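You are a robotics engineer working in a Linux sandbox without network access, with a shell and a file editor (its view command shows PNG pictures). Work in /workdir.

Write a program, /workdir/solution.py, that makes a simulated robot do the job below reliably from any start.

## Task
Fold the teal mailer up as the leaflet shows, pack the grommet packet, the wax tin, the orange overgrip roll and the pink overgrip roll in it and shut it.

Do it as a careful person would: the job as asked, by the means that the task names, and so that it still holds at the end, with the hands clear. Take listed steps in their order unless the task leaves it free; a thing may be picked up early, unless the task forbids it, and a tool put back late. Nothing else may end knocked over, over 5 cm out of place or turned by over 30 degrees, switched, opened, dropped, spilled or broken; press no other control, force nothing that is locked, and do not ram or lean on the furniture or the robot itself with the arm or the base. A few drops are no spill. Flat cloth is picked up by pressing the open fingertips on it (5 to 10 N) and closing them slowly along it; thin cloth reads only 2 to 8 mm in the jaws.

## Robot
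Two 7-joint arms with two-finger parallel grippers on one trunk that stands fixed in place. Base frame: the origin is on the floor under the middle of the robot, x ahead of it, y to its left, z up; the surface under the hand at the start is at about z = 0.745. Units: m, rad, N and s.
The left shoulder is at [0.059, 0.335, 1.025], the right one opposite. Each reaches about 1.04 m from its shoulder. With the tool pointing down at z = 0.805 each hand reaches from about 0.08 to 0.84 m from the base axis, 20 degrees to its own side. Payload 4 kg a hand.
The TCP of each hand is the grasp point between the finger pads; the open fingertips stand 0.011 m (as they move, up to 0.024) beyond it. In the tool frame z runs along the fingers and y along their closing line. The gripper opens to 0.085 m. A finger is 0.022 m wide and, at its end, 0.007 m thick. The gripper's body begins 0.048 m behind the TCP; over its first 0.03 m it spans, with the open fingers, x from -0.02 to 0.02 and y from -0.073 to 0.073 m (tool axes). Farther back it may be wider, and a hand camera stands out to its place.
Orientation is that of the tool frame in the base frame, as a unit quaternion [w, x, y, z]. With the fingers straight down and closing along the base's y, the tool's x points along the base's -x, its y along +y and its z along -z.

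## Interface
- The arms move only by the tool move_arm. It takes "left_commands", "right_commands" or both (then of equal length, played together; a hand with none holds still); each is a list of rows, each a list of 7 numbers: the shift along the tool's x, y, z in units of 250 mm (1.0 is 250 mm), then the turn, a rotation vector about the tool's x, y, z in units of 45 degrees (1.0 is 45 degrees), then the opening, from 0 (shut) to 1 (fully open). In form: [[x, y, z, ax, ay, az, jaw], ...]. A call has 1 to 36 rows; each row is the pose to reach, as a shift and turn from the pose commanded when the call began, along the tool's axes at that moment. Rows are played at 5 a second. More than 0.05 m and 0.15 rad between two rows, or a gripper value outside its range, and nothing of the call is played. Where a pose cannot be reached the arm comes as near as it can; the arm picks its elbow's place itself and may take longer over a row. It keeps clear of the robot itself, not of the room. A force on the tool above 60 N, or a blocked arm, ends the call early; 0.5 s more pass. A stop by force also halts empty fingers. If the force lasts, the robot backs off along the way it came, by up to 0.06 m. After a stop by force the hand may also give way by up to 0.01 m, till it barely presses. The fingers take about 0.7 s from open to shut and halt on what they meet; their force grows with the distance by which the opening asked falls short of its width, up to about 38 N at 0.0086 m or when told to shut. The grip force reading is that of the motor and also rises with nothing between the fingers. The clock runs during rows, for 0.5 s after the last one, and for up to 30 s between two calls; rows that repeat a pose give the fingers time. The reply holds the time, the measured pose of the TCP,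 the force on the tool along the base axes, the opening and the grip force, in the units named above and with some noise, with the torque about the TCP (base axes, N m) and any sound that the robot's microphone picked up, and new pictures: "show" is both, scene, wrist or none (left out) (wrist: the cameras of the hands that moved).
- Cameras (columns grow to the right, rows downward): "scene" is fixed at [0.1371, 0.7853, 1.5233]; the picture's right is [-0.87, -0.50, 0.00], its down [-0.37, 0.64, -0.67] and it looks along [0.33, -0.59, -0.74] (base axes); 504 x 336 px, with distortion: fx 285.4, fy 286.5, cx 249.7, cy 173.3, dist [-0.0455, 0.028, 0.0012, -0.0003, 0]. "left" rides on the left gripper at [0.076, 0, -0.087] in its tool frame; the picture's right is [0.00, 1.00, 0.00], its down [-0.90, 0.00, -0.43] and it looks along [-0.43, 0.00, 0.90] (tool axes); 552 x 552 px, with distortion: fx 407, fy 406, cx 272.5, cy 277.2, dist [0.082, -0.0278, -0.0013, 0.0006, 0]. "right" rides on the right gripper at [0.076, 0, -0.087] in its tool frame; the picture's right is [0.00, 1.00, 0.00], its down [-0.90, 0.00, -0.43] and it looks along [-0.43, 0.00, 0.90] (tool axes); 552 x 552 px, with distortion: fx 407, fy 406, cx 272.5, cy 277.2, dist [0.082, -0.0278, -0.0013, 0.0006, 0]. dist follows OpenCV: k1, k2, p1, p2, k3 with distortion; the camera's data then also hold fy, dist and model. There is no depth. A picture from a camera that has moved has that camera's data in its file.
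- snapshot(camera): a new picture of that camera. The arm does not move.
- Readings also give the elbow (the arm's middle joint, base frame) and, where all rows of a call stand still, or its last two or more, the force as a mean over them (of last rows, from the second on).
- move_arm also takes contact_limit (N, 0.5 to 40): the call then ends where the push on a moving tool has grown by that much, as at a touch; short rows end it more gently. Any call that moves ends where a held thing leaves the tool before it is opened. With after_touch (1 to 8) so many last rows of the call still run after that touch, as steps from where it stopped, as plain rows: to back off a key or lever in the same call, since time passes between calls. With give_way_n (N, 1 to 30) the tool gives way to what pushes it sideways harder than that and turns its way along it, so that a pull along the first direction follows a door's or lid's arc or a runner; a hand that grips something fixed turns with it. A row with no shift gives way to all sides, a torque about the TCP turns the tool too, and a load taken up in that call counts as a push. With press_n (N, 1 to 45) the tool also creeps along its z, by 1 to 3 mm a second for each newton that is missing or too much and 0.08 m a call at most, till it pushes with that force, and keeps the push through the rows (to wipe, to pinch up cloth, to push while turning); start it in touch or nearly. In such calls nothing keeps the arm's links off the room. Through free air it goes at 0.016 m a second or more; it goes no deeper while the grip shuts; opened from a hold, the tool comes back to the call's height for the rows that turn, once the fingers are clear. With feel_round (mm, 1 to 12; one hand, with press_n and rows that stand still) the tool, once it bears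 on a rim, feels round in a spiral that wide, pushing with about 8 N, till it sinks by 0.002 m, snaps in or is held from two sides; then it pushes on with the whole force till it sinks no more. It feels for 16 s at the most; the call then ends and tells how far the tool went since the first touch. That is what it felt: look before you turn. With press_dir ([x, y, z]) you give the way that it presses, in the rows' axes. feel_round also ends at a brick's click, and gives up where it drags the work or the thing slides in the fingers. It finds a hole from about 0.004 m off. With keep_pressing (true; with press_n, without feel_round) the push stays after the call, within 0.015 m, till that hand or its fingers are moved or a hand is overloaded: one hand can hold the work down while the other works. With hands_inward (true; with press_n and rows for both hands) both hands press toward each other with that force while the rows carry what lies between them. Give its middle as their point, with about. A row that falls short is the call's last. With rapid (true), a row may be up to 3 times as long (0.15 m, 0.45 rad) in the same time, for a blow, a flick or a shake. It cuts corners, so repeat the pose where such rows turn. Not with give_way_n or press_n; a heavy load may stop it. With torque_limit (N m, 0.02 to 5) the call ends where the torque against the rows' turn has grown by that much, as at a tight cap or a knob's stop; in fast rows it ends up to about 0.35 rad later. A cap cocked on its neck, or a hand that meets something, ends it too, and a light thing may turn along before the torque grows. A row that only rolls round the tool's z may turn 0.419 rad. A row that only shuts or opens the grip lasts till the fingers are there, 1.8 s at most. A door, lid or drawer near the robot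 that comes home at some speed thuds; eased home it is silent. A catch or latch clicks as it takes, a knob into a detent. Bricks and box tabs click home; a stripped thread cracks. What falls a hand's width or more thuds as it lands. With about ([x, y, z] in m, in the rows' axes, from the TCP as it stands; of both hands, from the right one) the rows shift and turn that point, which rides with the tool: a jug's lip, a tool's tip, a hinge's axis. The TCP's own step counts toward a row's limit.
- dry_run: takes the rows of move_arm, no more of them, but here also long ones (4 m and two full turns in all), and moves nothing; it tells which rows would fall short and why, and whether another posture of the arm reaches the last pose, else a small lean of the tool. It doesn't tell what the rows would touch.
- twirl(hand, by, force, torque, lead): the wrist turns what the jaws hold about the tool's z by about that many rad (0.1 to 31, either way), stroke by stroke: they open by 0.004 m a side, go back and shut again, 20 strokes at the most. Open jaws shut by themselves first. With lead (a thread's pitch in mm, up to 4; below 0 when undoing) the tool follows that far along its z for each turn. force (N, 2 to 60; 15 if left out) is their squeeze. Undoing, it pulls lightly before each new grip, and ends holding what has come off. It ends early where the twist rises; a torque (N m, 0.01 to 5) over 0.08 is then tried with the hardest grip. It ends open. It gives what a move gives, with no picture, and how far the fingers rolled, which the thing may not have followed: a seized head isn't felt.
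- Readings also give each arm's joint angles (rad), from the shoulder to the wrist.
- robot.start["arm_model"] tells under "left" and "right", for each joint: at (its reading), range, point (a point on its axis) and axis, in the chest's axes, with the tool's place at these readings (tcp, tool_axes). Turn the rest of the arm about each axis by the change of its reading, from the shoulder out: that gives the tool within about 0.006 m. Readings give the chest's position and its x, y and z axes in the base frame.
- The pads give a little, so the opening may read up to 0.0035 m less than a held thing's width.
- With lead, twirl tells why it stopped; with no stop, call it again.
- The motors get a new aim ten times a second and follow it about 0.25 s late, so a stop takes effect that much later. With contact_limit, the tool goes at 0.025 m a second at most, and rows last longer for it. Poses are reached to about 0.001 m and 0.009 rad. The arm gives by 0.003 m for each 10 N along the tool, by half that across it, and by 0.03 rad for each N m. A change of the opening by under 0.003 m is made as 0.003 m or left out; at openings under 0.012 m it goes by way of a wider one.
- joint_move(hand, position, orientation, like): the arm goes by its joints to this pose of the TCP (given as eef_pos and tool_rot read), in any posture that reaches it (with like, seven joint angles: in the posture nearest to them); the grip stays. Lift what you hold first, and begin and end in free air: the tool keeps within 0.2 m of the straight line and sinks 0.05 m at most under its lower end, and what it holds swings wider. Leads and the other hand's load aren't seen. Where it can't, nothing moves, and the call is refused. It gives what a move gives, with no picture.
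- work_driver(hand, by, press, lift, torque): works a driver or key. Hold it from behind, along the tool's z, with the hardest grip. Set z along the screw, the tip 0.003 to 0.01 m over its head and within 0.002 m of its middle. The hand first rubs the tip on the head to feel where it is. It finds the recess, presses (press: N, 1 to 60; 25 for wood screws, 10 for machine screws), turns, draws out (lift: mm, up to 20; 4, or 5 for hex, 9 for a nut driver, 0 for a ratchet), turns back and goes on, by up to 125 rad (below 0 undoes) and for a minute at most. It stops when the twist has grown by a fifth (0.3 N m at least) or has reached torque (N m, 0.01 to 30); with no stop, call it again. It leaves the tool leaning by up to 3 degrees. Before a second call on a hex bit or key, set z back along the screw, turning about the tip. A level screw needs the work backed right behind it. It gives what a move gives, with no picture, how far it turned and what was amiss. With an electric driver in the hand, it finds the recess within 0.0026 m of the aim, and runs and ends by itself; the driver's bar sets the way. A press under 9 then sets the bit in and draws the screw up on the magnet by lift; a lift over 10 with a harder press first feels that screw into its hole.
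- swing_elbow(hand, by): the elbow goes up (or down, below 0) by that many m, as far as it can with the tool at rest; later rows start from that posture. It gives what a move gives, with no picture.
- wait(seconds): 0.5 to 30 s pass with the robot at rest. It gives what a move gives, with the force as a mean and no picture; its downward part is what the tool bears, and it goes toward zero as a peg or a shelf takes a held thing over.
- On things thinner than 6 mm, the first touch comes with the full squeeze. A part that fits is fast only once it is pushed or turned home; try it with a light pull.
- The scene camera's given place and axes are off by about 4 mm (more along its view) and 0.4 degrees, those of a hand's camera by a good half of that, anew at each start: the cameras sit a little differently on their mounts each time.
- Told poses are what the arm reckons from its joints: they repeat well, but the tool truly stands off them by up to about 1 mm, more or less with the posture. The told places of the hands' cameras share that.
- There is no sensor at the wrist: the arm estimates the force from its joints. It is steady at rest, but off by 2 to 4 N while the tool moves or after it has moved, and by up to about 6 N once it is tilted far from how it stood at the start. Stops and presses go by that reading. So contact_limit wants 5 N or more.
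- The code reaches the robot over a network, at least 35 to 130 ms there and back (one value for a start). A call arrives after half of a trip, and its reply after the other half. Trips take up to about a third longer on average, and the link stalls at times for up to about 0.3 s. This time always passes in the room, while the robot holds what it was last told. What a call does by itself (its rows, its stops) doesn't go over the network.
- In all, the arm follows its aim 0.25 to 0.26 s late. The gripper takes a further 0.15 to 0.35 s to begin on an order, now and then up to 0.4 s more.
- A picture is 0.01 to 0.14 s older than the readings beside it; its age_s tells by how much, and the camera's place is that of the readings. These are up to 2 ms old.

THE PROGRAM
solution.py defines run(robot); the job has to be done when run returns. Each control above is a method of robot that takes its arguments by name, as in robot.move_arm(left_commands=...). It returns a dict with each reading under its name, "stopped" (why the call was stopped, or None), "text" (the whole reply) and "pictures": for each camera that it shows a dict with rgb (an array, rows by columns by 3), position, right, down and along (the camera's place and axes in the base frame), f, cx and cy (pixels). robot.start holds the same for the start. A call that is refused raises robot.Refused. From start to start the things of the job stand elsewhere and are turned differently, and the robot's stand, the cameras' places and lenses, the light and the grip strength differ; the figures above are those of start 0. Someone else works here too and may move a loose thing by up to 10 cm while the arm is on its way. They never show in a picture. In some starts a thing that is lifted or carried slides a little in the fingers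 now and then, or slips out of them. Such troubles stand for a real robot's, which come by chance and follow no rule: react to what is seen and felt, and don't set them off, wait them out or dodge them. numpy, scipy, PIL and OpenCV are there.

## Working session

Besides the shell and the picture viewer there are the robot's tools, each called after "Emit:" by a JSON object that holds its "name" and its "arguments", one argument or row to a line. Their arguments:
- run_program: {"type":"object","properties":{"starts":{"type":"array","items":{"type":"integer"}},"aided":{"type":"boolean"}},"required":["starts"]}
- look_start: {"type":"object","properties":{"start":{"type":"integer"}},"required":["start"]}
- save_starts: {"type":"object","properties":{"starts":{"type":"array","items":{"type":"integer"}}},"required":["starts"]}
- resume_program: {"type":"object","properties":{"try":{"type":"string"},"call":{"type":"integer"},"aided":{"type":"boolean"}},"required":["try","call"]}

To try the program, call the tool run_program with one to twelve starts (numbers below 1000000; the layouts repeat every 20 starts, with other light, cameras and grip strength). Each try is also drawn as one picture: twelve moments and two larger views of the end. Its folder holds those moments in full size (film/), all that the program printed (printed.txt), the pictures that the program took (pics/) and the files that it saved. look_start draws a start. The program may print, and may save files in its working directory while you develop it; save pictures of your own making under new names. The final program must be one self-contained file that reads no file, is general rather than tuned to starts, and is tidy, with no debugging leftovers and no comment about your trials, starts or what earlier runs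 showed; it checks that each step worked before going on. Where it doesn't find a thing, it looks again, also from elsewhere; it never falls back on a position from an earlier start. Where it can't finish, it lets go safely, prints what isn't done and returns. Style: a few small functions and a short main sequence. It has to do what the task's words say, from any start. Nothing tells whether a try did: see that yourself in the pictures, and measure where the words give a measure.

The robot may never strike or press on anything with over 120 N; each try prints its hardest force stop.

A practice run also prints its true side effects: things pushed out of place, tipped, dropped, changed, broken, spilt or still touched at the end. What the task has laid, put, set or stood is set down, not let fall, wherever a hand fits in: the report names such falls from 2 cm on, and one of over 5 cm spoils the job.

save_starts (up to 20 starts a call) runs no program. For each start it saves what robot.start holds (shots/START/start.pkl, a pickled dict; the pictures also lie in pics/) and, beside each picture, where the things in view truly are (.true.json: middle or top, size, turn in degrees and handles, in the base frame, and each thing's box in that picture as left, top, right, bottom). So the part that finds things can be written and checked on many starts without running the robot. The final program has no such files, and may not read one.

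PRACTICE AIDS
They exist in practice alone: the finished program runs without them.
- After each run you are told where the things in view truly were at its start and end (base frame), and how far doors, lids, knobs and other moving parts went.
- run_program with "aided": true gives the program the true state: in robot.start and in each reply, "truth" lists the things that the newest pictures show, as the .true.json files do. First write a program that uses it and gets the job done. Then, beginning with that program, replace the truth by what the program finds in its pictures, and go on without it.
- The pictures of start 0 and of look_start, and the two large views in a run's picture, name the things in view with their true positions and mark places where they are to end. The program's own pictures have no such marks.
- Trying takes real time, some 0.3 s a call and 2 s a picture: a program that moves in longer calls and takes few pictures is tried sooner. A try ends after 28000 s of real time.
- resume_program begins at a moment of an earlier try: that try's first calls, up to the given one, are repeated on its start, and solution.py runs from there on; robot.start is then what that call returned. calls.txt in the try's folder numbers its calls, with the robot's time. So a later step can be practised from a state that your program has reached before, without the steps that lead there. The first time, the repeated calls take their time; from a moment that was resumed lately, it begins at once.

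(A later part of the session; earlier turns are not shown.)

```bash
cd /workdir && ls && wc -l src/*.py && cat src/1_base.py src/2_model.py
```

```text
__pycache__
chain.py
chk.py
col.py
dev.py
dev_survey.py
exp.py
exp34.py
fake.py
kin.py
lg
lib.py
mk.sh
off.py
old
pics
runs
shots
solution.py
src
start0
t1.py
t2.py
t3.py
t4.py
t5.py
t6.py
t7.py
t8.py
tab.py
v
vis.py
  108 src/1_base.py
   84 src/2_model.py
  226 src/3_vision.py
  216 src/4_rig.py
  250 src/5_fold.py
  128 src/6_pack.py
   79 src/7_close.py
   78 src/8_main.py
 1169 total
"""Folds the teal mailer up, packs the four things in it and shuts it.

Lengths are in mm and angles in degrees. Hand poses are given in the mailer's frame: its origin lies
on the table under the middle of the mailer's floor, X runs to the right, Y toward the lid and Z up.
Card springs back about half of the way, so each flap is bent well past the angle it is to keep.
"""
from collections import Counter, namedtuple
from contextlib import suppress
from functools import partial
from itertools import product

import cv2
import numpy as np
from scipy.ndimage import map_coordinates
from scipy.spatial.transform import Rotation

TABLE = 745.0
LEFT, RIGHT = -1, 1
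SIDE = {LEFT: "left", RIGHT: "right"}
X, Y, Z = np.eye(3)


class Setback(Exception):
    """A step did not go as it should."""


# ---------------------------------------------------------------- geometry

def sin(angle):
    return np.sin(np.radians(angle))


def cos(angle):
    return np.cos(np.radians(angle))


def unit(vector):
    return np.asarray(vector, float) / np.linalg.norm(vector)


def about(axis, angle):
    return Rotation.from_rotvec(axis * np.radians(angle))


def swing(along, normal, angle):
    """A panel's direction and inner normal after it has been folded up by the angle."""
    return along * cos(angle) + normal * sin(angle), normal * cos(angle) - along * sin(angle)


def between(*keys, steps=4):
    """The key tuples, with evenly spaced ones put in between."""
    return [keys[0]] + [t for a, b in zip(keys, keys[1:]) for t in np.linspace(a, b, steps + 1)[1:]]


def aim(fingers, camera):
    """Tool rotation with the fingers along one direction and the camera toward another."""
    z = unit(fingers)
    x = unit(camera - z * np.dot(camera, z))
    return Rotation.from_matrix(np.column_stack([x, np.cross(z, x), z]))


def tilt(to_right, to_back, camera=-Y):
    """Fingers down, the hand leaning by these angles toward +X and +Y."""
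    return aim([-sin(to_right) / cos(to_right), -sin(to_back) / cos(to_back), -1], camera)


def lean(side, backward, elevation, roll=0):
    """The hand lies out to one side of its fingertip, the camera on top."""
    out = np.array([side * cos(backward), sin(backward), 0])
    return aim(-swing(out, Z, elevation)[0], Z) * about(Z, side * roll)


def finger_reach(gap):
    """How far the fingertips stand beyond the TCP at this opening."""
    return np.sqrt(57.15 ** 2 - (gap / 2 - 4.9) ** 2) - 32.9 + gap / 94


class Pose(namedtuple("Pose", "tip turn gap")):
    """The point between the fingertips, the tool's rotation and the opening."""

    def __new__(cls, tip, turn, gap=0.0):
        return super().__new__(cls, np.asarray(tip, float), turn, float(gap))

    def moved(self, x=0, y=0, z=0):
        return Pose(self.tip + [x, y, z], self.turn, self.gap)

    def backed(self, distance):
        return self.moved(*self.turn.apply(-distance * Z))

    def opened(self, gap):
        return Pose(self.tip, self.turn, gap)

    def toward(self, other, part):
        turn = self.turn * Rotation.from_rotvec(part * (self.turn.inv() * other.turn).as_rotvec())
        return Pose(self.tip + part * (other.tip - self.tip), turn, self.gap + part * (other.gap - self.gap))


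def touching(point, normal, turn):
    """Pose in which the shut fingers just touch a face with that outward normal."""
    corners = [[a * x, b * y, -h] for a in (-1, 1) for b in (-1, 1) for x, y, h in ((11, 6.5, 0), (10, 12.5, 6))]
    return Pose(point - normal * (turn.apply(corners) @ normal).min(), turn)


def viewing(target, distance, turn):
    """Pose from which the hand's camera sees the target in the part of the picture that is free of fingers."""
    return Pose(target + turn.apply([0.24 * distance - 76, 0, 111 - 0.97 * distance]), turn)


# ---------------------------------------------------------------- the mailer

def oblong(length, half_width):
    return [(0, -half_width), (length, -half_width), (length, half_width), (0, half_width)]


EAR = [(0, 2.5), (58, 2.5), (62, 6.5), (62, 44.5), (37, 58.5), (0, 60.5)]
WING = [(0, 2), (18.6, 8.5), (30.6, 23.5), (42.6, 41.5), (53, 59), (53, 104), (0, 122.5)]
TUCK = [(0, -87.4), (40, -87.4), (51, -81), (56.5, -68), (56.5, 68), (51, 81), (40, 87.4), (0, 87.4)]
INNER_WALL = [(0, -63.5), (61.5, -60), (61.5, 60), (0, 63.5)]
HINGES = ["back", "front", "lid", "tuck"] + [
    f"{side} {part}" for side in SIDE.values() for part in ("back ear", "front ear", "wing", "outer", "top", "inner")]


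class Panel(namedtuple("Panel", "root along across normal outline")):
    """A flat piece of card: a point of its crease, its axes, the normal to the inside, and its outline."""

    def at(self, along, across=0, inward=0):
        return self.root + along * self.along + across * self.across + inward * self.normal

    def next(self, length, angle, outline):
        """The panel that hangs on this one's far edge."""
        along, normal = swing(self.along, self.normal, angle)
        return Panel(self.at(length), along, self.across, normal, outline)

    def flap(self, across, angle, outline):
        """The panel that hangs on one of this one's side edges."""
        along, normal = swing(np.sign(across) * self.across, self.normal, angle)
        return Panel(self.at(0, across), along, self.along, normal, outline)


def end_wall(end, angle):
    """The back wall (end 1) or the front wall (end -1)."""
    return Panel(1.5 * Z, end * Y, X, Z, None).next(66.5, angle, oblong(63, 100))


def side_wall(side, outer, top, inner):
    """The outer wall, the narrow top and the inner wall of one side."""
    first = Panel(1.5 * Z, side * X, Y, Z, None).next(103.2, outer, oblong(63.1, 67.5))
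    second = first.next(63.1, top, oblong(6.7, 64))
    return first, second, second.next(6.7, inner, INNER_WALL)


def lid_panel(angle, back=89):
    return end_wall(1, back).next(63, angle, oblong(129.5, 92.4))


def tuck_panel(lid, angle):
    return lid.next(129.5, angle, TUCK)


def wing_panel(lid, side, angle):
    return lid.flap(side * 92.4, angle, WING)


def ear_panel(wall, side, angle):
    return wall.flap(side * 100, angle, EAR)


def locked(state, side):
    """Whether that side's inner wall hangs straight down from an upright outer wall."""
    outer, top, inner = (state[f"{SIDE[side]} {part}"] for part in ("outer", "top", "inner"))
    return outer > 82 and top + inner > 165


def mailer_panels(state):
    back, front = end_wall(1, state["back"]), end_wall(-1, state["front"])
    lid = lid_panel(state["lid"], state["back"])
    panels = [Panel(1.5 * Z - 66.5 * Y, Y, X, Z, oblong(133, 103.2)), back, front, lid, tuck_panel(lid, state["tuck"])]
    for side, name in SIDE.items():
        panels += [ear_panel(back, side, state[name + " back ear"]), ear_panel(front, side, state[name + " front ear"]),
                   wing_panel(lid, side, state[name + " wing"]),
                   *side_wall(side, *(state[f"{name} {part}"] for part in ("outer", "top", "inner")))]
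    return panels


def mailer_shape(state):
    """The corners of all panels in the room, and the panel's normal at each."""
    panels, turn = mailer_panels(state), about(Z, state["yaw"]).as_matrix()
    corners = np.vstack([p.root + np.dot(p.outline, [p.along, p.across]) for p in panels])
    normals = np.repeat([p.normal for p in panels], [len(p.outline) for p in panels], axis=0)
    return corners @ turn.T + [state["x"], state["y"], 0], normals @ turn.T
```

```bash
cd /workdir && cat src/3_vision.py
```

```text
# ---------------------------------------------------------------- seeing the mailer

MOUNTS = {f"{camera} camera {k}": spread for camera in SIDE.values() for k, spread in enumerate((2, 2, 3, .25, .25, .25))}
FLAT = dict.fromkeys(HINGES + list(MOUNTS), 0.0) | {"x": 410.0, "y": 220.0, "yaw": -90.0}
PLACE = {"x": 40, "y": 40, "yaw": 15}
PANEL_ENDS = np.cumsum([len(panel.outline) for panel in mailer_panels(FLAT)])


def edge_weights():
    """The matrix that turns the panels' corners into points all along their edges."""
    corners = mailer_shape(FLAT)[0]
    return np.vstack([np.linspace(a, b, int(np.linalg.norm((a - b) @ corners) / 5) + 3)[1:-1]
                      for panel in np.split(np.eye(len(corners)), PANEL_ENDS[:-1])
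                      for a, b in zip(panel, np.roll(panel, 1, axis=0))])


EDGES = edge_weights()


def disc(radius):
    return cv2.getStructuringElement(cv2.MORPH_ELLIPSE, (2 * radius + 1,) * 2)


def despeckled(mask, radius):
    return cv2.morphologyEx(np.uint8(mask), cv2.MORPH_OPEN, disc(radius)) > 0


def widened(mask, radius):
    return cv2.dilate(np.uint8(mask), disc(radius)) > 0


def edge_distance(mask):
    """Each pixel's distance from the mask's edge, negative inside. Narrow slits don't count."""
    mask = cv2.morphologyEx(np.uint8(mask), cv2.MORPH_CLOSE, disc(3))
    outside, inside = (cv2.distanceTransform(m, cv2.DIST_L2, 5) for m in (1 - mask, mask))
    return cv2.GaussianBlur(np.clip(np.where(mask, 0.5 - inside, outside - 0.5), -300, 300), (0, 0), 0.8)


def sample(image, pixels):
    return map_coordinates(image, pixels[:, ::-1].T, order=1)


def table_grey(rgb):
    """How a camera renders the grey of the table, which fills much of this picture."""
    pixels = rgb[::4, ::4].reshape(-1, 3)
    grey = pixels[(pixels.min(1) > 60) & (pixels.max(1) < 1.45 * pixels.min(1))]
    return np.float32(np.median(grey, axis=0) if len(grey) > 200 else 160)


class Picture:
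    """A picture freed of distortion and cast, with its teal part and the part that no black gripper hides."""

    def __init__(self, camera, data, grey):
        self.camera = camera
        self.place = 1000 * np.array(data["position"]) - TABLE * Z
        self.axes = np.array([data["right"], data["down"], data["along"]])
        self.lens = np.array([[data["f"], 0, data["cx"]], [0, data["fy"], data["cy"]], [0, 0, 1]])
        plain = cv2.undistort(np.float32(data["rgb"]), self.lens, np.array(data["dist"]))
        self.rgb = cv2.GaussianBlur(plain, (0, 0), 0.8) / grey
        red, green, blue = np.moveaxis(self.rgb, 2, 0)
        tint = (green + blue) / 2 - red
        self.teal = widened(despeckled(tint > 0.4 * red + 0.05, 1), 2) & (tint > cv2.dilate(tint, disc(2)) / 2)
        dark = despeckled((self.rgb.max(2) < 0.36) & ~self.teal, 2)
        dark[[0, -1]] = dark[:, [0, -1]] = True
        self.clear = ~widened(dark, 7)
        self.distance = edge_distance(self.teal)

    def mounted(self, state):
        """The camera's true place and axes."""
        error = [state.get(f"{self.camera} camera {k}", 0.0) for k in range(6)]
        return self.place + error[:3] @ self.axes, Rotation.from_rotvec(np.radians(error[3:])).as_matrix() @ self.axes

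    def pixels(self, state, points):
        place, axes = self.mounted(state)
        seen = (points - place) @ (self.lens @ axes).T
        return seen[:, :2] / np.maximum(seen[:, 2:], 20)

    def points(self, state, pixels, height):
        """Where the pixels' rays meet the level plane of that height."""
        place, axes = self.mounted(state)
        rays = np.column_stack([pixels, np.ones(len(pixels))]) @ np.linalg.inv(self.lens @ axes).T
        return place + rays * (height - place[2]) / np.minimum(rays[:, 2:], -1e-3)

    def facing(self, shape):
        """The corners of the faces that are turned to the camera; the cut edges are not teal."""
        corners, normals = shape
        return corners + 1.5 * normals * np.sign(np.sum((self.place - corners) * normals, axis=1, keepdims=True))

    def covered(self, state, shape):
        """The part of the picture that the mailer covers."""
        mask = np.zeros(self.teal.shape, np.uint8)
        for face in np.split(np.int32(np.round(16 * self.pixels(state, self.facing(shape)))), PANEL_ENDS[:-1]):
            cv2.fillPoly(mask, [face], 1, shift=4)
        return mask > 0

    def outline(self, state, shape):
        """The edge points that are seen on the mailer's outline."""
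        pixels = self.pixels(state, EDGES @ self.facing(shape))
        outside = sample(edge_distance(self.covered(state, shape)), pixels) > -1.1
        return EDGES[outside & (sample(np.float32(self.clear), pixels) > 0.99)]


def outlines(state, pictures):
    shape = mailer_shape(state)
    return {picture: picture.outline(state, shape) for picture in pictures}


def misses(state, chosen):
    """By how many pixels each chosen point of the outline misses the edge of the teal."""
    shape = mailer_shape(state)
    return np.concatenate([sample(picture.distance, picture.pixels(state, edges @ picture.facing(shape)))
                           for picture, edges in chosen.items()])


def agreement(state, pictures):
    """The part of the mailer's outline that is found in the pictures."""
    miss = misses(state, outlines(state, pictures))
    return np.sum(np.abs(miss) < 2) / max(len(miss), 50)


def cover(state, pictures):
    """How much more teal than else the mailer would cover in the pictures."""
    shape = mailer_shape(state)
    return sum(2 * p.teal[seen].sum() - seen.sum() for p in pictures for seen in [p.covered(state, shape) & p.clear])


def fit(state, pictures, spreads):
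    """The nearby state that fits the pictures best. spreads names what may change, and by about how much."""
    def changed(change):
        return state | {name: state[name] + spreads[name] * c for name, c in zip(spreads, change)}
    change, each = np.zeros(len(spreads)), np.eye(len(spreads))
    for tolerance in (20, 14, 10, 7, 5, 3.5, 2.5, 2, 1.5, 1.5):
        chosen = outlines(changed(change), pictures)
        miss = misses(changed(change), chosen)
        slopes = np.array([(misses(changed(change + 0.01 * one), chosen) - miss) / 0.01 for one in each])
        weighted = slopes / (1 + (miss / tolerance) ** 2) ** 2 / (3 * tolerance) ** 2
        change -= np.linalg.solve(weighted @ slopes.T + each, weighted @ miss + change)
    return changed(change)


def search(state, pictures, hinges=()):
    """The state that covers the teal best, of places all round this one and of all angles of the hinges named."""
    for shift, turn in ((50, 15), (20, 6)):
        state = max((state | {"x": state["x"] + shift * i, "y": state["y"] + shift * j, "yaw": state["yaw"] + turn * k}
                     for i, j, k in product(range(-3, 4), range(-3, 4), range(-2, 3))), key=lambda s: cover(s, pictures))
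        for hinge in hinges:
            angles = sorted(range(0, 101, 10), key=lambda angle: abs(angle - state[hinge]))
            state = max((state | {hinge: float(angle)} for angle in angles), key=lambda s: cover(s, pictures))
    return state


# ---------------------------------------------------------------- seeing the things

Thing = namedtuple("Thing", "name width height least zones")
GRID = np.mgrid[-44:45, -44:45]


def ring(inner, outer):
    return (np.hypot(*GRID) >= inner) & (np.hypot(*GRID) < outer)


def patch(left, right, start, end):
    return (GRID[0] >= left) & (GRID[0] <= right) & (GRID[1] >= start) & (GRID[1] <= end)


def roll(colour):
    zones = [(ring(7.5, 22), colour, 1), (ring(0, 7), colour, 0), (ring(22, 27), colour, 0)]
    return Thing(colour + " overgrip roll", 44, 26, 0.5, zones)


# A thing is known by the zones of its top: each has a colour (1) or lacks it (0). least is the likeness it needs.
PACKET = Thing("grommet packet", 40, 22, 0.6, [
    (patch(-19, 19, -29, 13), "cream", 1), (patch(-18, 18, 17, 28), "black", 1), (patch(-20, 20, -35, -31), "cream", 0),
    (patch(-25, -21, -30, 14), "cream", 0), (patch(21, 25, -30, 14), "cream", 0), (patch(-20, 20, 15, 28), "cream", 0)])
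TIN = Thing("wax tin", 49, 21, 0.4, [
    (ring(0, 20), "wine", 1), *((ring(21, 24.5) & (half > 8), "gold", 1) for half in (*GRID, *-GRID))])
THINGS = {thing.name: thing for thing in (PACKET, TIN, roll("orange"), roll("pink"))}


def colours(rgb):
    """Masks of the colours that the things and their board have. Of a colour, only the lit upper faces count."""
    red, green, blue = np.moveaxis(rgb + 0.02, 2, 0)
    reddish, yellowish, light = (red - green) / (red + green), (green - blue) / (green + blue), rgb.max(2)

    def lit(mask, part):
        return mask & (light > part * cv2.dilate(light * mask, np.ones((41, 41))))

    def unlettered(mask):
        return cv2.morphologyEx(np.uint8(mask), cv2.MORPH_CLOSE, disc(4)) > 0
    plain = (np.abs(reddish) < 0.08) & (np.abs(yellowish) < 0.09)
    return {"orange": lit((reddish > 0.2) & (yellowish > 0.22), 0.75), "pink": lit((reddish > 0.14) & (yellowish < -0.07), 0.75),
            "cream": unlettered(lit(plain & (light > 0.6), 0.84)), "black": unlettered(plain & ~lit(plain, 0.68)),
            "wine": (reddish > 0.01) & (yellowish > -0.08) & (yellowish < 0.06 + reddish / 6),
            "gold": (reddish > -0.06) & (yellowish > 0.04 + reddish / 3),
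            "wood": (reddish > 0.05) & (reddish < 0.17) & (yellowish > 0.08)}


def likeness(thing, masks, yaw):
    """For each place of a plan view, how much it looks like the thing with that turn."""
    turn, score = cv2.getRotationMatrix2D((44, 44), float(yaw), 1), 1
    for zone, colour, has in thing.zones:
        zone = cv2.warpAffine(np.float32(zone), turn, zone.shape)
        score = score * cv2.filter2D(np.float32(masks[colour] == has), -1, zone / zone.sum())
    return score


def locate(thing, picture, state, near=None):
    """The middle of the thing's underside and its turn, in the room; None if the picture does not show it."""
    middle, half = picture.points(state, [[276, 190]], 0)[0], int(0.7 * picture.place[2])
    x, y = np.mgrid[-half:half, -half:half] + middle[:2, None, None]
    plan = np.column_stack([x.ravel(), y.ravel(), np.full(x.size, thing.height + 6)])
    pixels = np.float32(picture.pixels(state, plan)).reshape(*x.shape, 2)
    masks, yaw = colours(cv2.remap(picture.rgb, pixels, None, cv2.INTER_LINEAR)), 0
    for turns in (range(0, 360, 15), range(-8, 9, 2)) if thing is PACKET else ():
        yaw = max((yaw + turn for turn in turns), key=lambda yaw: likeness(thing, masks, yaw).max())
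    score = cv2.GaussianBlur(likeness(thing, masks, yaw), (0, 0), 1)
    if near is not None:
        score[np.hypot(x - near[0], y - near[1]) < 12] *= 1.6
    best = np.unravel_index(score.argmax(), score.shape)
    if score[best] < thing.least:
        return None
    around = np.abs(np.hypot(x - x[best], y - y[best]) - 40) < 5
    base = 9 if masks["wood"][around].mean() > 0.35 else 0
    return Pose(picture.points(state, [pixels[best]], thing.height + base)[0] - thing.height * Z, about(Z, yaw))
```

```bash
cd /workdir && cat src/4_rig.py
```

```text
# ---------------------------------------------------------------- the arms

POSTURE = [-0.2, 0.5, -0.7, 1.45, 0.3, 1.4, 2.5]


class Rig:
    """Moves the hands in the mailer's frame and keeps what is known of the mailer and the cameras."""

    def __init__(self, robot):
        self.robot, self.reply = robot, robot.start
        self.state = dict(FLAT)
        self.aims = {hand: self.reading(hand) for hand in SIDE}
        self.greys = {camera: table_grey(data["rgb"]) for camera, data in robot.start["pictures"].items()}
        self.expected, self.holds, self.packed, self.attempts = {}, {}, set(), Counter()
        self.sounds, self.warned = "", False

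    def to_room(self, pose):
        frame = about(Z, self.state["yaw"])
        return Pose(frame.apply(pose.tip) + [self.state["x"], self.state["y"], 0], frame * pose.turn, pose.gap)

    def to_mailer(self, pose):
        frame = about(Z, -self.state["yaw"])
        return Pose(frame.apply(pose.tip - [self.state["x"], self.state["y"], 0]), frame * pose.turn, pose.gap)

    def reading(self, hand):
        """The hand's measured pose in the room."""
        gap = np.clip(1000 * self.reply[SIDE[hand] + "_grip_width"], 0, 85)
        turn = Rotation.from_quat(np.roll(self.reply[SIDE[hand] + "_tool_rot"], -1))
        tcp = 1000 * np.array(self.reply[SIDE[hand] + "_eef_pos"]) - TABLE * Z
        return Pose(tcp, turn, gap).backed(-finger_reach(gap))

    def measured(self, hand):
        return self.to_mailer(self.reading(hand))

    def aimed(self, hand):
        return self.to_mailer(self.aims[hand])

    def push_up(self, hand):
        return self.reply[SIDE[hand] + "_ft_force"][2]

    def give(self, hand):
        """How far the arm has yielded to what the hand presses on."""
        return np.linalg.norm(self.reading(hand).tip - self.aims[hand].tip)

    def go(self, hand, *poses, **options):
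        self.together({hand: poses}, **options)

    def together(self, paths, step=30, turn=7, **options):
        """Leads the hands through their poses in step with each other, in rows of at most that shift and turn."""
        paths = {hand: [self.aims[hand]] + [self.to_room(pose) for pose in path] for hand, path in paths.items()}
        rows = {hand: [] for hand in paths}
        for legs in zip(*(zip(path, path[1:]) for path in paths.values())):
            size = max(max(np.linalg.norm(b.tip - a.tip) / step, np.degrees((a.turn.inv() * b.turn).magnitude()) / turn,
                           np.linalg.norm(b.backed(finger_reach(b.gap)).tip - a.backed(finger_reach(a.gap)).tip) / 45)
                       for a, b in legs)
            count = max(1, int(np.ceil(size - 1e-6)))
            for hand, (a, b) in zip(paths, legs):
                rows[hand] += [a.toward(b, k / count) for k in range(1, count + 1)]
        for first in range(0, len(next(iter(rows.values()))), 36):
            self.play({hand: poses[first:first + 36] for hand, poses in rows.items()}, **options)
            if self.reply["stopped"]:
                break

    def play(self, rows, **options):
        """One call of move_arm. Any stop but a touch that was asked for is a setback."""
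        def row(start, pose):
            shift = pose.backed(finger_reach(pose.gap)).tip - start.backed(finger_reach(start.gap)).tip
            return [*(start.turn.inv().apply(shift) / 250).tolist(),
                    *((start.turn.inv() * pose.turn).as_rotvec() / (np.pi / 4)).tolist(), float(np.clip(pose.gap / 85, 0, 1))]
        commands = {SIDE[hand] + "_commands": [row(self.aims[hand], pose) for pose in poses] for hand, poses in rows.items()}
        self.reply = self.robot.move_arm(**commands, **options)
        self.sounds += str(self.reply.get("heard") or "")
        self.aims.update({hand: poses[-1] for hand, poses in rows.items()})
        short = "out of reach" in self.reply["text"]
        if self.reply["stopped"] or short:
            self.aims = {hand: self.reading(hand) for hand in SIDE}
            self.holds = {}
            if short or "as much as was asked" not in self.reply["text"]:
                raise Setback(self.reply["stopped"] or "a pose was out of reach")

    def reset(self, hand, pose, like=None):
        """Goes to the pose by the joints, which also makes the commanded pose known exactly."""
        pose = self.to_room(pose).opened(self.aims[hand].gap)
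        self.reply = self.robot.joint_move(
            hand=SIDE[hand], position=((pose.backed(finger_reach(pose.gap)).tip + TABLE * Z) / 1000).tolist(),
            orientation=np.roll(pose.turn.as_quat(), 1).tolist(), like=like or list(self.reply[SIDE[hand] + "_joint angles"]))
        self.aims[hand] = self.reading(hand) if self.reply["stopped"] else pose

    def picture(self, camera):
        return Picture(camera, self.robot.snapshot(camera=camera)["pictures"][camera], self.greys[camera])


# ---------------------------------------------------------------- moves that many steps share

DOWN = tilt(0, 0)
HOME = {LEFT: viewing([0, 20, 50], 410, tilt(-26, -12, 0.6 * X - Y)), RIGHT: viewing([0, 20, 50], 410, tilt(26, -12))}


def travel(rig, paths):
    rig.together(paths, step=45, turn=8)


def pictures_from(rig, poses):
    """Brings the hands to rest at these poses and returns their cameras' pictures."""
    travel(rig, {hand: [pose] for hand, pose in poses.items()})
    for hand, pose in poses.items():
        rig.reset(hand, pose)
    return [rig.picture(SIDE[hand]) for hand in poses]


def unwind(rig):
    """Brings both arms to the posture from which the wrists can turn inward."""
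    for hand in sorted(SIDE, key=lambda hand: -rig.reply[SIDE[hand] + "_joint angles"][6]):
        for x, z in ((0, 300), (-60, 360), (60, 330)):
            with suppress(rig.robot.Refused):
                rig.reset(hand, Pose([190 + 230 * hand, 30 + x, z], DOWN), POSTURE)
                break


def survey(rig):
    """Finds the flat blank and, from its outline in several views, how the cameras sit on their mounts."""
    views = [{hand: viewing([0, 70, 0], 450, tilt(30 * hand, -6, -hand * X)) for hand in SIDE},
             {hand: viewing([0, 40, 0], 430, tilt(41 * hand, -7, -hand * X - 0.4 * Y)) for hand in SIDE}, HOME]
    unwind(rig)
    for _ in range(3):
        pictures = []
        for poses in views:
            pictures += pictures_from(rig, poses)
            if poses is views[0] or agreement(rig.state, pictures) < 0.3:
                rig.state = fit(search(rig.state, pictures), pictures, PLACE)
        rig.state = fit(rig.state, pictures, PLACE | MOUNTS)
        if min(agreement(rig.state, [picture]) for picture in pictures) > 0.75:
            return
    raise Setback("the flat mailer is not to be seen")


def look(rig):
    """Measures the mailer's place and angles from the home poses, starting from what the last step should have done."""
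    hinges = [name for name in HINGES if name in rig.expected and "ear" not in name]
    spreads = PLACE | dict.fromkeys(HINGES, 1.5) | dict.fromkeys(hinges, 10)
    guesses = [rig.state | rig.expected, rig.state]
    rig.state, rig.expected = guesses[0], {}
    for _ in range(3):
        pictures = pictures_from(rig, HOME)
        fits = [fit(guess, pictures, spreads) for guess in guesses]
        if max(agreement(state, pictures) for state in fits) < 0.8:
            fits += [fit(search(guess, pictures, hinges), pictures, spreads) for guess in guesses]
        best = max(fits, key=lambda state: agreement(state, pictures))
        shift = np.hypot(best["x"] - rig.state["x"], best["y"] - rig.state["y"])
        rig.state, guesses = best, [best]
        if agreement(best, pictures) > 0.6 and shift < 60:
            return
    raise Setback("the mailer is not to be seen as it should be")


def check_place(rig):
    """A last look before touching the mailer, in case it has been moved. It never warns twice running."""
    pictures = [rig.picture(camera) for camera in ("scene", *SIDE.values())]
    found = search(rig.state, pictures)
    gain = (cover(found, pictures) - cover(rig.state, pictures)) / (1 + sum(picture.teal.sum() for picture in pictures))
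    rig.warned = not rig.warned and gain > 0.05 and np.hypot(found["x"] - rig.state["x"], found["y"] - rig.state["y"]) > 15
    if rig.warned:
        rig.expected = {name: found[name] for name in PLACE}
        raise Setback("the mailer seems to have been moved")


def hold(rig, hand, pose, force, slant=0.25):
    """Holds the mailer down: the shut fingers are aimed as far into it as gives the force."""
    rig.go(hand, pose.moved(z=12), pose.moved(z=7), pose.moved(z=2))
    free, way, depth = rig.push_up(hand), unit(-slant * pose.turn.apply(Z) * [1, 1, 0] - Z), 9
    rig.holds[hand] = pose
    for _ in range(3):
        rig.go(hand, *[pose.moved(*depth * way)] * 2, step=3)
        felt = rig.push_up(hand) - free
        if felt > 0.88 * force or depth >= 34:
            break
        depth = min(34, depth * min(2.5, force / max(felt, 1)))
    if felt < force / 2:
        raise Setback("the holding hand met nothing")


def release(rig, hand):
    pose = rig.holds.pop(hand, rig.aimed(hand))
    rig.go(hand, pose, pose.moved(z=10), step=8)
    travel(rig, {hand: [pose.backed(50).moved(z=50)]})


def on_floor(side, x=33, y=-5, backward=0, elevation=62):
    """Where a hand holds the mailer's floor, leaning out to its own side."""
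    return touching(np.array([side * x, y, 3]), Z, lean(side, backward, elevation))


def above(pose):
    return [pose.backed(70).moved(z=70), pose.moved(z=35)]


def pinch(rig, paths):
    """Leads the open fingers along the paths and shuts them on the card."""
    rig.together(paths, step=15)
    rig.together({hand: [path[-1].opened(0)] * 2 for hand, path in paths.items()})
    if not all(0.6 < rig.measured(hand).gap < 14 for hand in paths):
        raise Setback("the fingers missed the card")


def back_off(rig):
    """Lets go of whatever is touched and draws both hands back."""
    for hand in SIDE:
        pose = rig.measured(hand)
        if pose.tip[2] < 260:
            pose = pose.opened(pose.gap if hand in rig.holds else min(85, pose.gap + 14))
            for goal in (pose, pose.backed(70), pose.backed(90).moved(z=60)):
                with suppress(Setback):
                    rig.go(hand, goal, goal, step=15)
    rig.holds = {}
```

```bash
cd /workdir && cat src/5_fold.py
```

```text
# ---------------------------------------------------------------- folding

def lift_flap(rig, hand, held, edge, outward, turn, radius, give):
    """Creases a flap that lies flat and gets a fingertip under it, while the other hand holds the mailer.

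    The fingertip is pressed against the flap's edge till the arm gives by so much, and lifts the edge by friction.
    Returns the function that gives the fingertip's poses on the flap's arc.
    """
    beside = Pose(np.array(edge) + 16.5 * outward, turn)
    travel(rig, {hand: above(beside), -hand: above(held)})
    check_place(rig)
    hold(rig, -hand, held, 45)
    rig.go(hand, beside.moved(z=5))
    rig.go(hand, beside.moved(z=-3), step=2)
    pose, push = beside.moved(*-outward).moved(z=rig.measured(hand).tip[2] - 0.3), give + 4
    rig.go(hand, pose)
    for _ in range(4):
        pose = pose.moved(*-push * outward)
        rig.go(hand, pose, step=3)
        push = give - (rig.measured(hand).tip - pose.tip) @ outward
        if push < 0.8:
            break

    def arc(angle, farther=0, lower=0):
        spoke = swing(outward, Z, angle)[0] * (radius + farther)
        return Pose(pose.tip * [1, 1, 0] - radius * outward + spoke - lower * Z, turn)
    rig.go(hand, *map(arc, range(2, 47, 2)))
    rig.go(hand, arc(46, 10), arc(25, 18, 8), arc(13, 18, 9), step=8)
    return arc


def lift_wing(rig):
    """Stands the lid's left wing up, as a handle."""
    rig.expected = {"left wing": 37}
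    held = on_floor(RIGHT, 25, 200, -20, 58)
    arc = lift_flap(rig, LEFT, held, [-145.5, 210, 0], -X, tilt(0, 0, X), 48, 5.5)
    rig.go(LEFT, *(arc(angle, 4, 10) for angle in range(18, 79, 5)))
    rig.go(LEFT, arc(50, 14, 0), arc(50, 14, 0).moved(-20, 0, 60), step=15)
    release(rig, RIGHT)


def wing_handle(back, wing, out=23, gap=0, lid=0):
    """The left hand's grip on the left wing, from the side."""
    panel = wing_panel(lid_panel(lid, back), LEFT, wing)
    return Pose(panel.at(out, 50), aim(-panel.along, panel.across), gap)


def fold_back(rig):
    """Swings the lid forward by its wing, which creases the back wall."""
    rig.expected = {"back": 62, "lid": 0, "left wing": 5}
    start, held = rig.state["back"], on_floor(RIGHT, -20, -10, -25, 58)

    def swung(back, **options):
        return wing_handle(back, np.interp(back, [20, 45, 70, 90, 115, 140], [45, 42, 32, 22, 0, -22]), **options)
    wing = rig.state["left wing"] + 6
    waiting = wing_handle(start, wing, 80, 38)
    travel(rig, {LEFT: [waiting.moved(z=90), waiting], RIGHT: above(held)})
    check_place(rig)
    hold(rig, RIGHT, held, 40)
    pinch(rig, {LEFT: [wing_handle(start, wing, gap=38)]})
    rig.go(LEFT, *map(swung, np.linspace(start, 95, 20)))
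    release(rig, RIGHT)
    travel(rig, {RIGHT: [HOME[RIGHT].moved(80, -60, -60)]})
    rig.go(LEFT, *map(swung, [*range(100, 146, 5), *range(140, 69, -5)]))
    rig.go(LEFT, *[swung(70, gap=34)] * 3, swung(70, out=85, gap=34))


def drag(rig, place):
    """Slides the mailer to that place, by the left wall once it stands and by the wing before that."""
    rig.expected = dict(zip(PLACE, place))
    if locked(rig.state, LEFT):
        grip = Pose([-100, 0, 37], DOWN)
    else:
        grip = wing_handle(rig.state["back"], rig.state["left wing"], lid=rig.state["lid"])
    travel(rig, {LEFT: [grip.backed(70).moved(z=50).opened(36), grip.backed(60).opened(36)]})
    check_place(rig)
    pinch(rig, {LEFT: [grip.opened(36)]})
    start = rig.to_room(grip.moved(z=1.5))
    rig.state = rig.state | rig.expected
    start, end = rig.to_mailer(start), grip.moved(z=1.5)
    rig.together({LEFT: [start, end, grip], RIGHT: [rig.aimed(RIGHT), HOME[RIGHT], HOME[RIGHT]]}, step=15, turn=3)
    rig.go(LEFT, *[grip.opened(36)] * 3, grip.backed(65).opened(36))


def fold_front(rig):
    """Creases the front wall."""
    rig.expected = {"front": 71}

    def pushing(angle, clear=0):
        wall = end_wall(-1, angle)
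        return touching(wall.at(50, 30, -1.5 - clear), -wall.normal, tilt(min(20, (angle - 80) / 1.5), 0))
    arc = lift_flap(rig, RIGHT, on_floor(LEFT, -15, 20, 0, 55), [30, -128.5, 0], -Y, DOWN, 61.5, 12)
    rig.go(RIGHT, *(arc(angle, 5.5, 10) for angle in range(18, 79, 5)))
    rig.go(RIGHT, *map(pushing, [*range(85, 151, 5), *range(140, 79, -10)]), pushing(70, 5), pushing(65, 20))
    travel(rig, {RIGHT: [pushing(65, 20).moved(60, 0, 90)]})
    release(rig, LEFT)


def pushing_ear(side, end, wall, angle, clear=0):
    ear = ear_panel(end_wall(end, wall), side, angle)
    point = ear.at(np.interp(angle, [0, 90], [44, 48]), np.interp(angle, [0, 45, 100], [33, 30, 20]), -1.5 - clear)
    return touching(point, -ear.normal, lean(side, end * np.interp(angle, [0, 40, 150], [10, 5, -30]),
                                             np.interp(angle, [0, 150], [40, 52]), end * np.interp(angle, [0, 60], [-20, 0])))


def fold_ears(rig, side):
    """Creases the two ears of one side inward."""
    rig.expected = {f"{SIDE[side]} back ear": 66, f"{SIDE[side]} front ear": 66, "back": rig.state["back"] - 2,
                    "front": rig.state["front"] - 2}
    held = on_floor(-side)
    for end, wall in ((1, "back"), (-1, "front")):
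        pushing = partial(pushing_ear, side, end, rig.state[wall])
        first = pushing(0, 12)
        approach = [Pose([side * 195, 0.8 * first.tip[1], 100], first.turn), first.moved(side * 40, end * 8, 15)]
        if -side not in rig.holds:
            travel(rig, {side: approach, -side: above(held)})
            check_place(rig)
            hold(rig, -side, held, 42)
        else:
            travel(rig, {side: approach})
        rig.go(side, first, *map(pushing, [*range(0, 139, 6), *range(125, 64, -10)]))
        rig.go(side, pushing(55, 10), pushing(55, 10).moved(side * 20, 0, 60))
    travel(rig, {side: [HOME[side]]})
    release(rig, -side)


def on_ridge(side, y=0, z=66):
    return Pose([side * 97, y, z], DOWN)


def deepen_ears(rig, side):
    """With the walls upright, bends both ears of the open side farther in at once."""
    rig.expected = {f"{SIDE[side]} back ear": 80, f"{SIDE[side]} front ear": 80}
    turn = tilt(side * 18, -4, -side * X)

    def pushing(angle, clear=0):
        return Pose([side * (110 + 50 * cos(angle) + 1.5 * sin(angle) + clear), 0, 38], turn,
                    np.interp(angle, [66, 90, 120, 150], [32, 22, 22, 56]))
    travel(rig, {side: [pushing(60, 10).moved(0, 0, 90), pushing(60, 10).moved(5, 0, 35)], -side: above(on_ridge(-side))})
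    check_place(rig)
    hold(rig, -side, on_ridge(-side), 26, 0)
    rig.go(side, pushing(60, 10), *map(pushing, [*range(66, 151, 6), *range(150, 77, -12)]), pushing(70, 8))
    travel(rig, {side: [pushing(70, 8).moved(side * 15, 0, 70)]})
    release(rig, -side)


def stand_side(rig, side):
    """Creases one side's outer wall, so that it stands half up. Between leaning end walls it can go past upright."""
    farthest, rest = (89, 45) if locked(rig.state, -side) else (118, 57)
    rig.expected = {f"{SIDE[side]} {part}": angle for part, angle in (("outer", rest), ("top", 2), ("inner", 18))}
    turn = tilt(0, 0, -side * X)

    def lifting(outer, inner):
        wall = side_wall(side, outer, 0.4 * min(inner, 30), inner - 0.4 * min(inner, 30))[2]
        return Pose(wall.at(61.5, 0, -1.5) + [side * 8, 0, -10], turn)

    def pushing(angle, clear=0):
        wall = side_wall(side, angle, 0, 0)[0]
        return touching(wall.at(np.interp(angle, [30, 60], [57, 52]), 0, -1.5 - clear), -wall.normal,
                        lean(side, 0, np.interp(angle, [30, 118], [25, 45])))
    if rig.state[SIDE[side] + " outer"] < 18:
        lift_flap(rig, side, on_floor(-side), [side * 234.5, 0, 0], side * X, turn, 65, 6.5)
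        rig.go(side, *(lifting(*bend) for bend in ((2, 13), (10, 22), (18, 28), (34, 36), (48, 42), (57, 45))), step=6)
        rig.go(side, lifting(44, 36), lifting(28, 20), Pose([side * 245, 0, 75], turn), step=12)
    else:
        travel(rig, {side: [Pose([side * 260, 0, 150], turn)], -side: above(on_floor(-side))[:1]})
        travel(rig, {-side: above(on_floor(-side))})
        hold(rig, -side, on_floor(-side), 42)
    travel(rig, {side: [pushing(30).moved(side * 100, 0, 40), pushing(30).moved(side * 50, 0, 14)]})
    rig.go(side, *map(pushing, np.linspace(30, farthest, 18)), step=10)
    rig.go(side, *map(pushing, np.linspace(farthest, rest - 5, 8)), pushing(rest - 12, 8), step=12)
    travel(rig, {side: [pushing(rest - 12, 8).moved(side * 75, 0, 35), pushing(rest - 12, 8).moved(side * 85, 0, 130)]})
    release(rig, -side)


def pressing_ears(side, back, front, part, lower):
    """Open fingers on the tips of one side's ears, which tip the end walls that part of the way to upright."""
    def tips(part):
        return [ear_panel(end_wall(end, angle + (91 - angle) * min(part, 1)), side, 68).at(52, 50)
                for end, angle in ((1, back), (-1, front))]
    return Pose(np.mean(tips(part), axis=0) - lower * Z, tilt(side * 5, 0, -side * X), np.subtract(*tips(part + 0.06))[1] - 13)


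def rolling(side, outer, top, inner, spot, elevation=None, gap=None, clear=0, lower=0):
    """Open fingers astride a side: the upper one on the inner wall, that far from its crease, the lower on the outer."""
    first, _, wall = side_wall(side, outer, top, inner)
    point = wall.at(spot, 0, -1.5)
    if elevation is None:
        span = point - first.at(30, 0, -1.5)
        elevation, gap = np.degrees(np.arctan2(-side * span[0], span[2])), np.linalg.norm(span) - 1
    back, up = swing(side * X, Z, elevation)
    point = point - wall.normal * (clear + max(0, 6.5 * up @ wall.normal, (12.5 * up + 6 * back) @ wall.normal))
    return Pose(point - up * gap / 2 - lower * Z, aim(-back, -Y), gap)


def hold_by_ears(rig, side):
    """Holds the mailer down by the ears of one side, which also brings the end walls upright."""
    pressing = partial(pressing_ears, side, rig.state["back"], rig.state["front"])
    rig.go(side, pressing(0, -10), step=15)
    rig.go(side, *(pressing(part, 2 + 3 * part) for part in np.linspace(0, 1, 18)), pressing(1, 19), step=3)
    rig.holds[side] = pressing(1, 0)
    if rig.give(side) < 6:
        raise Setback("the fingers missed the ears")


def raise_side(rig, side):
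    """Pushes the outer wall upright, while the other hand holds the mailer."""
    keys = between((43, 3, 16, 28, 20), (62, 4, 19, 29, 28), (80, 5, 21, 30, 36), (89, 8, 24, 32, 46), steps=5)
    first = rolling(side, 43, 3, 16, 14, 28, 20, clear=12)
    approach = [first.moved(side * 65, 0, 70), first.moved(side * 40, 0, 22)]
    if locked(rig.state, -side):
        travel(rig, {side: approach, -side: above(on_floor(-side))})
        check_place(rig)
        hold(rig, -side, on_floor(-side), 42)
    else:
        waiting = pressing_ears(-side, rig.state["back"], rig.state["front"], 0, -30)
        travel(rig, {side: approach, -side: [waiting.moved(z=40), waiting]})
        check_place(rig)
        hold_by_ears(rig, -side)
    rig.go(side, first, step=15)
    rig.go(side, *(rolling(side, *key[:3], 14, *key[3:]) for key in keys), step=6, turn=3)


def roll_side(rig, side):
    """Rolls one side's inner wall over the ears and down, and presses its tabs into the slots."""
    rig.expected = {"back": 90, "front": 90} | {f"{SIDE[side]} {part}": 90 for part in
                                                 ("outer", "top", "inner", "back ear", "front ear")}
    raise_side(rig, side)
    creasing = between((89, 8, 24, 0), (91, 20, 35, 1), (91, 50, 42, 4), (91, 80, 42, 8), (91, 100, 22, 16))
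    rig.go(side, *(rolling(side, *key[:3], 14, 32, 46, lower=key[3]) for key in creasing[1:]), step=4, turn=3)
    if rig.give(side) < 4:
        raise Setback("the fingers missed the side wall")
    rig.go(side, rolling(side, 90, 90, 30, 14, 32, 46), rolling(side, 88, 60, 22, 14, 32, 46, clear=3),
           rolling(side, 87, 60, 20, 38, clear=4), step=6, turn=3)
    bends = between((87, 60, 20), (89, 70, 35), (90, 80, 55), (90, 76, 72))
    rig.go(side, *(rolling(side, *key, 38) for key in bends[1:]), step=6, turn=3)
    rig.sounds = ""
    with suppress(Setback):
        rig.go(side, *(Pose([side * (104.7 - max(gap, 9.4) / 2), 0, 36 - gap / 9], DOWN, gap) for gap in (26, 22, 18, 14, 0, 0)))
    rig.go(side, *[on_ridge(side, z=36).moved(side * 3).opened(40)] * 3, on_ridge(side, z=88).opened(40))
    for y in (0, -35, 30):
        rig.go(side, *[on_ridge(side, y, 86)] * 2, on_ridge(side, y, 74))
        rig.go(side, on_ridge(side, y, 52), step=3)
        rig.go(side, on_ridge(side, y, 86), step=12)
        if rig.sounds.count("click") >= 2:
            break
    travel(rig, {side: [on_ridge(side, -20, 150).moved(side * 60)]})
    release(rig, -side)
```

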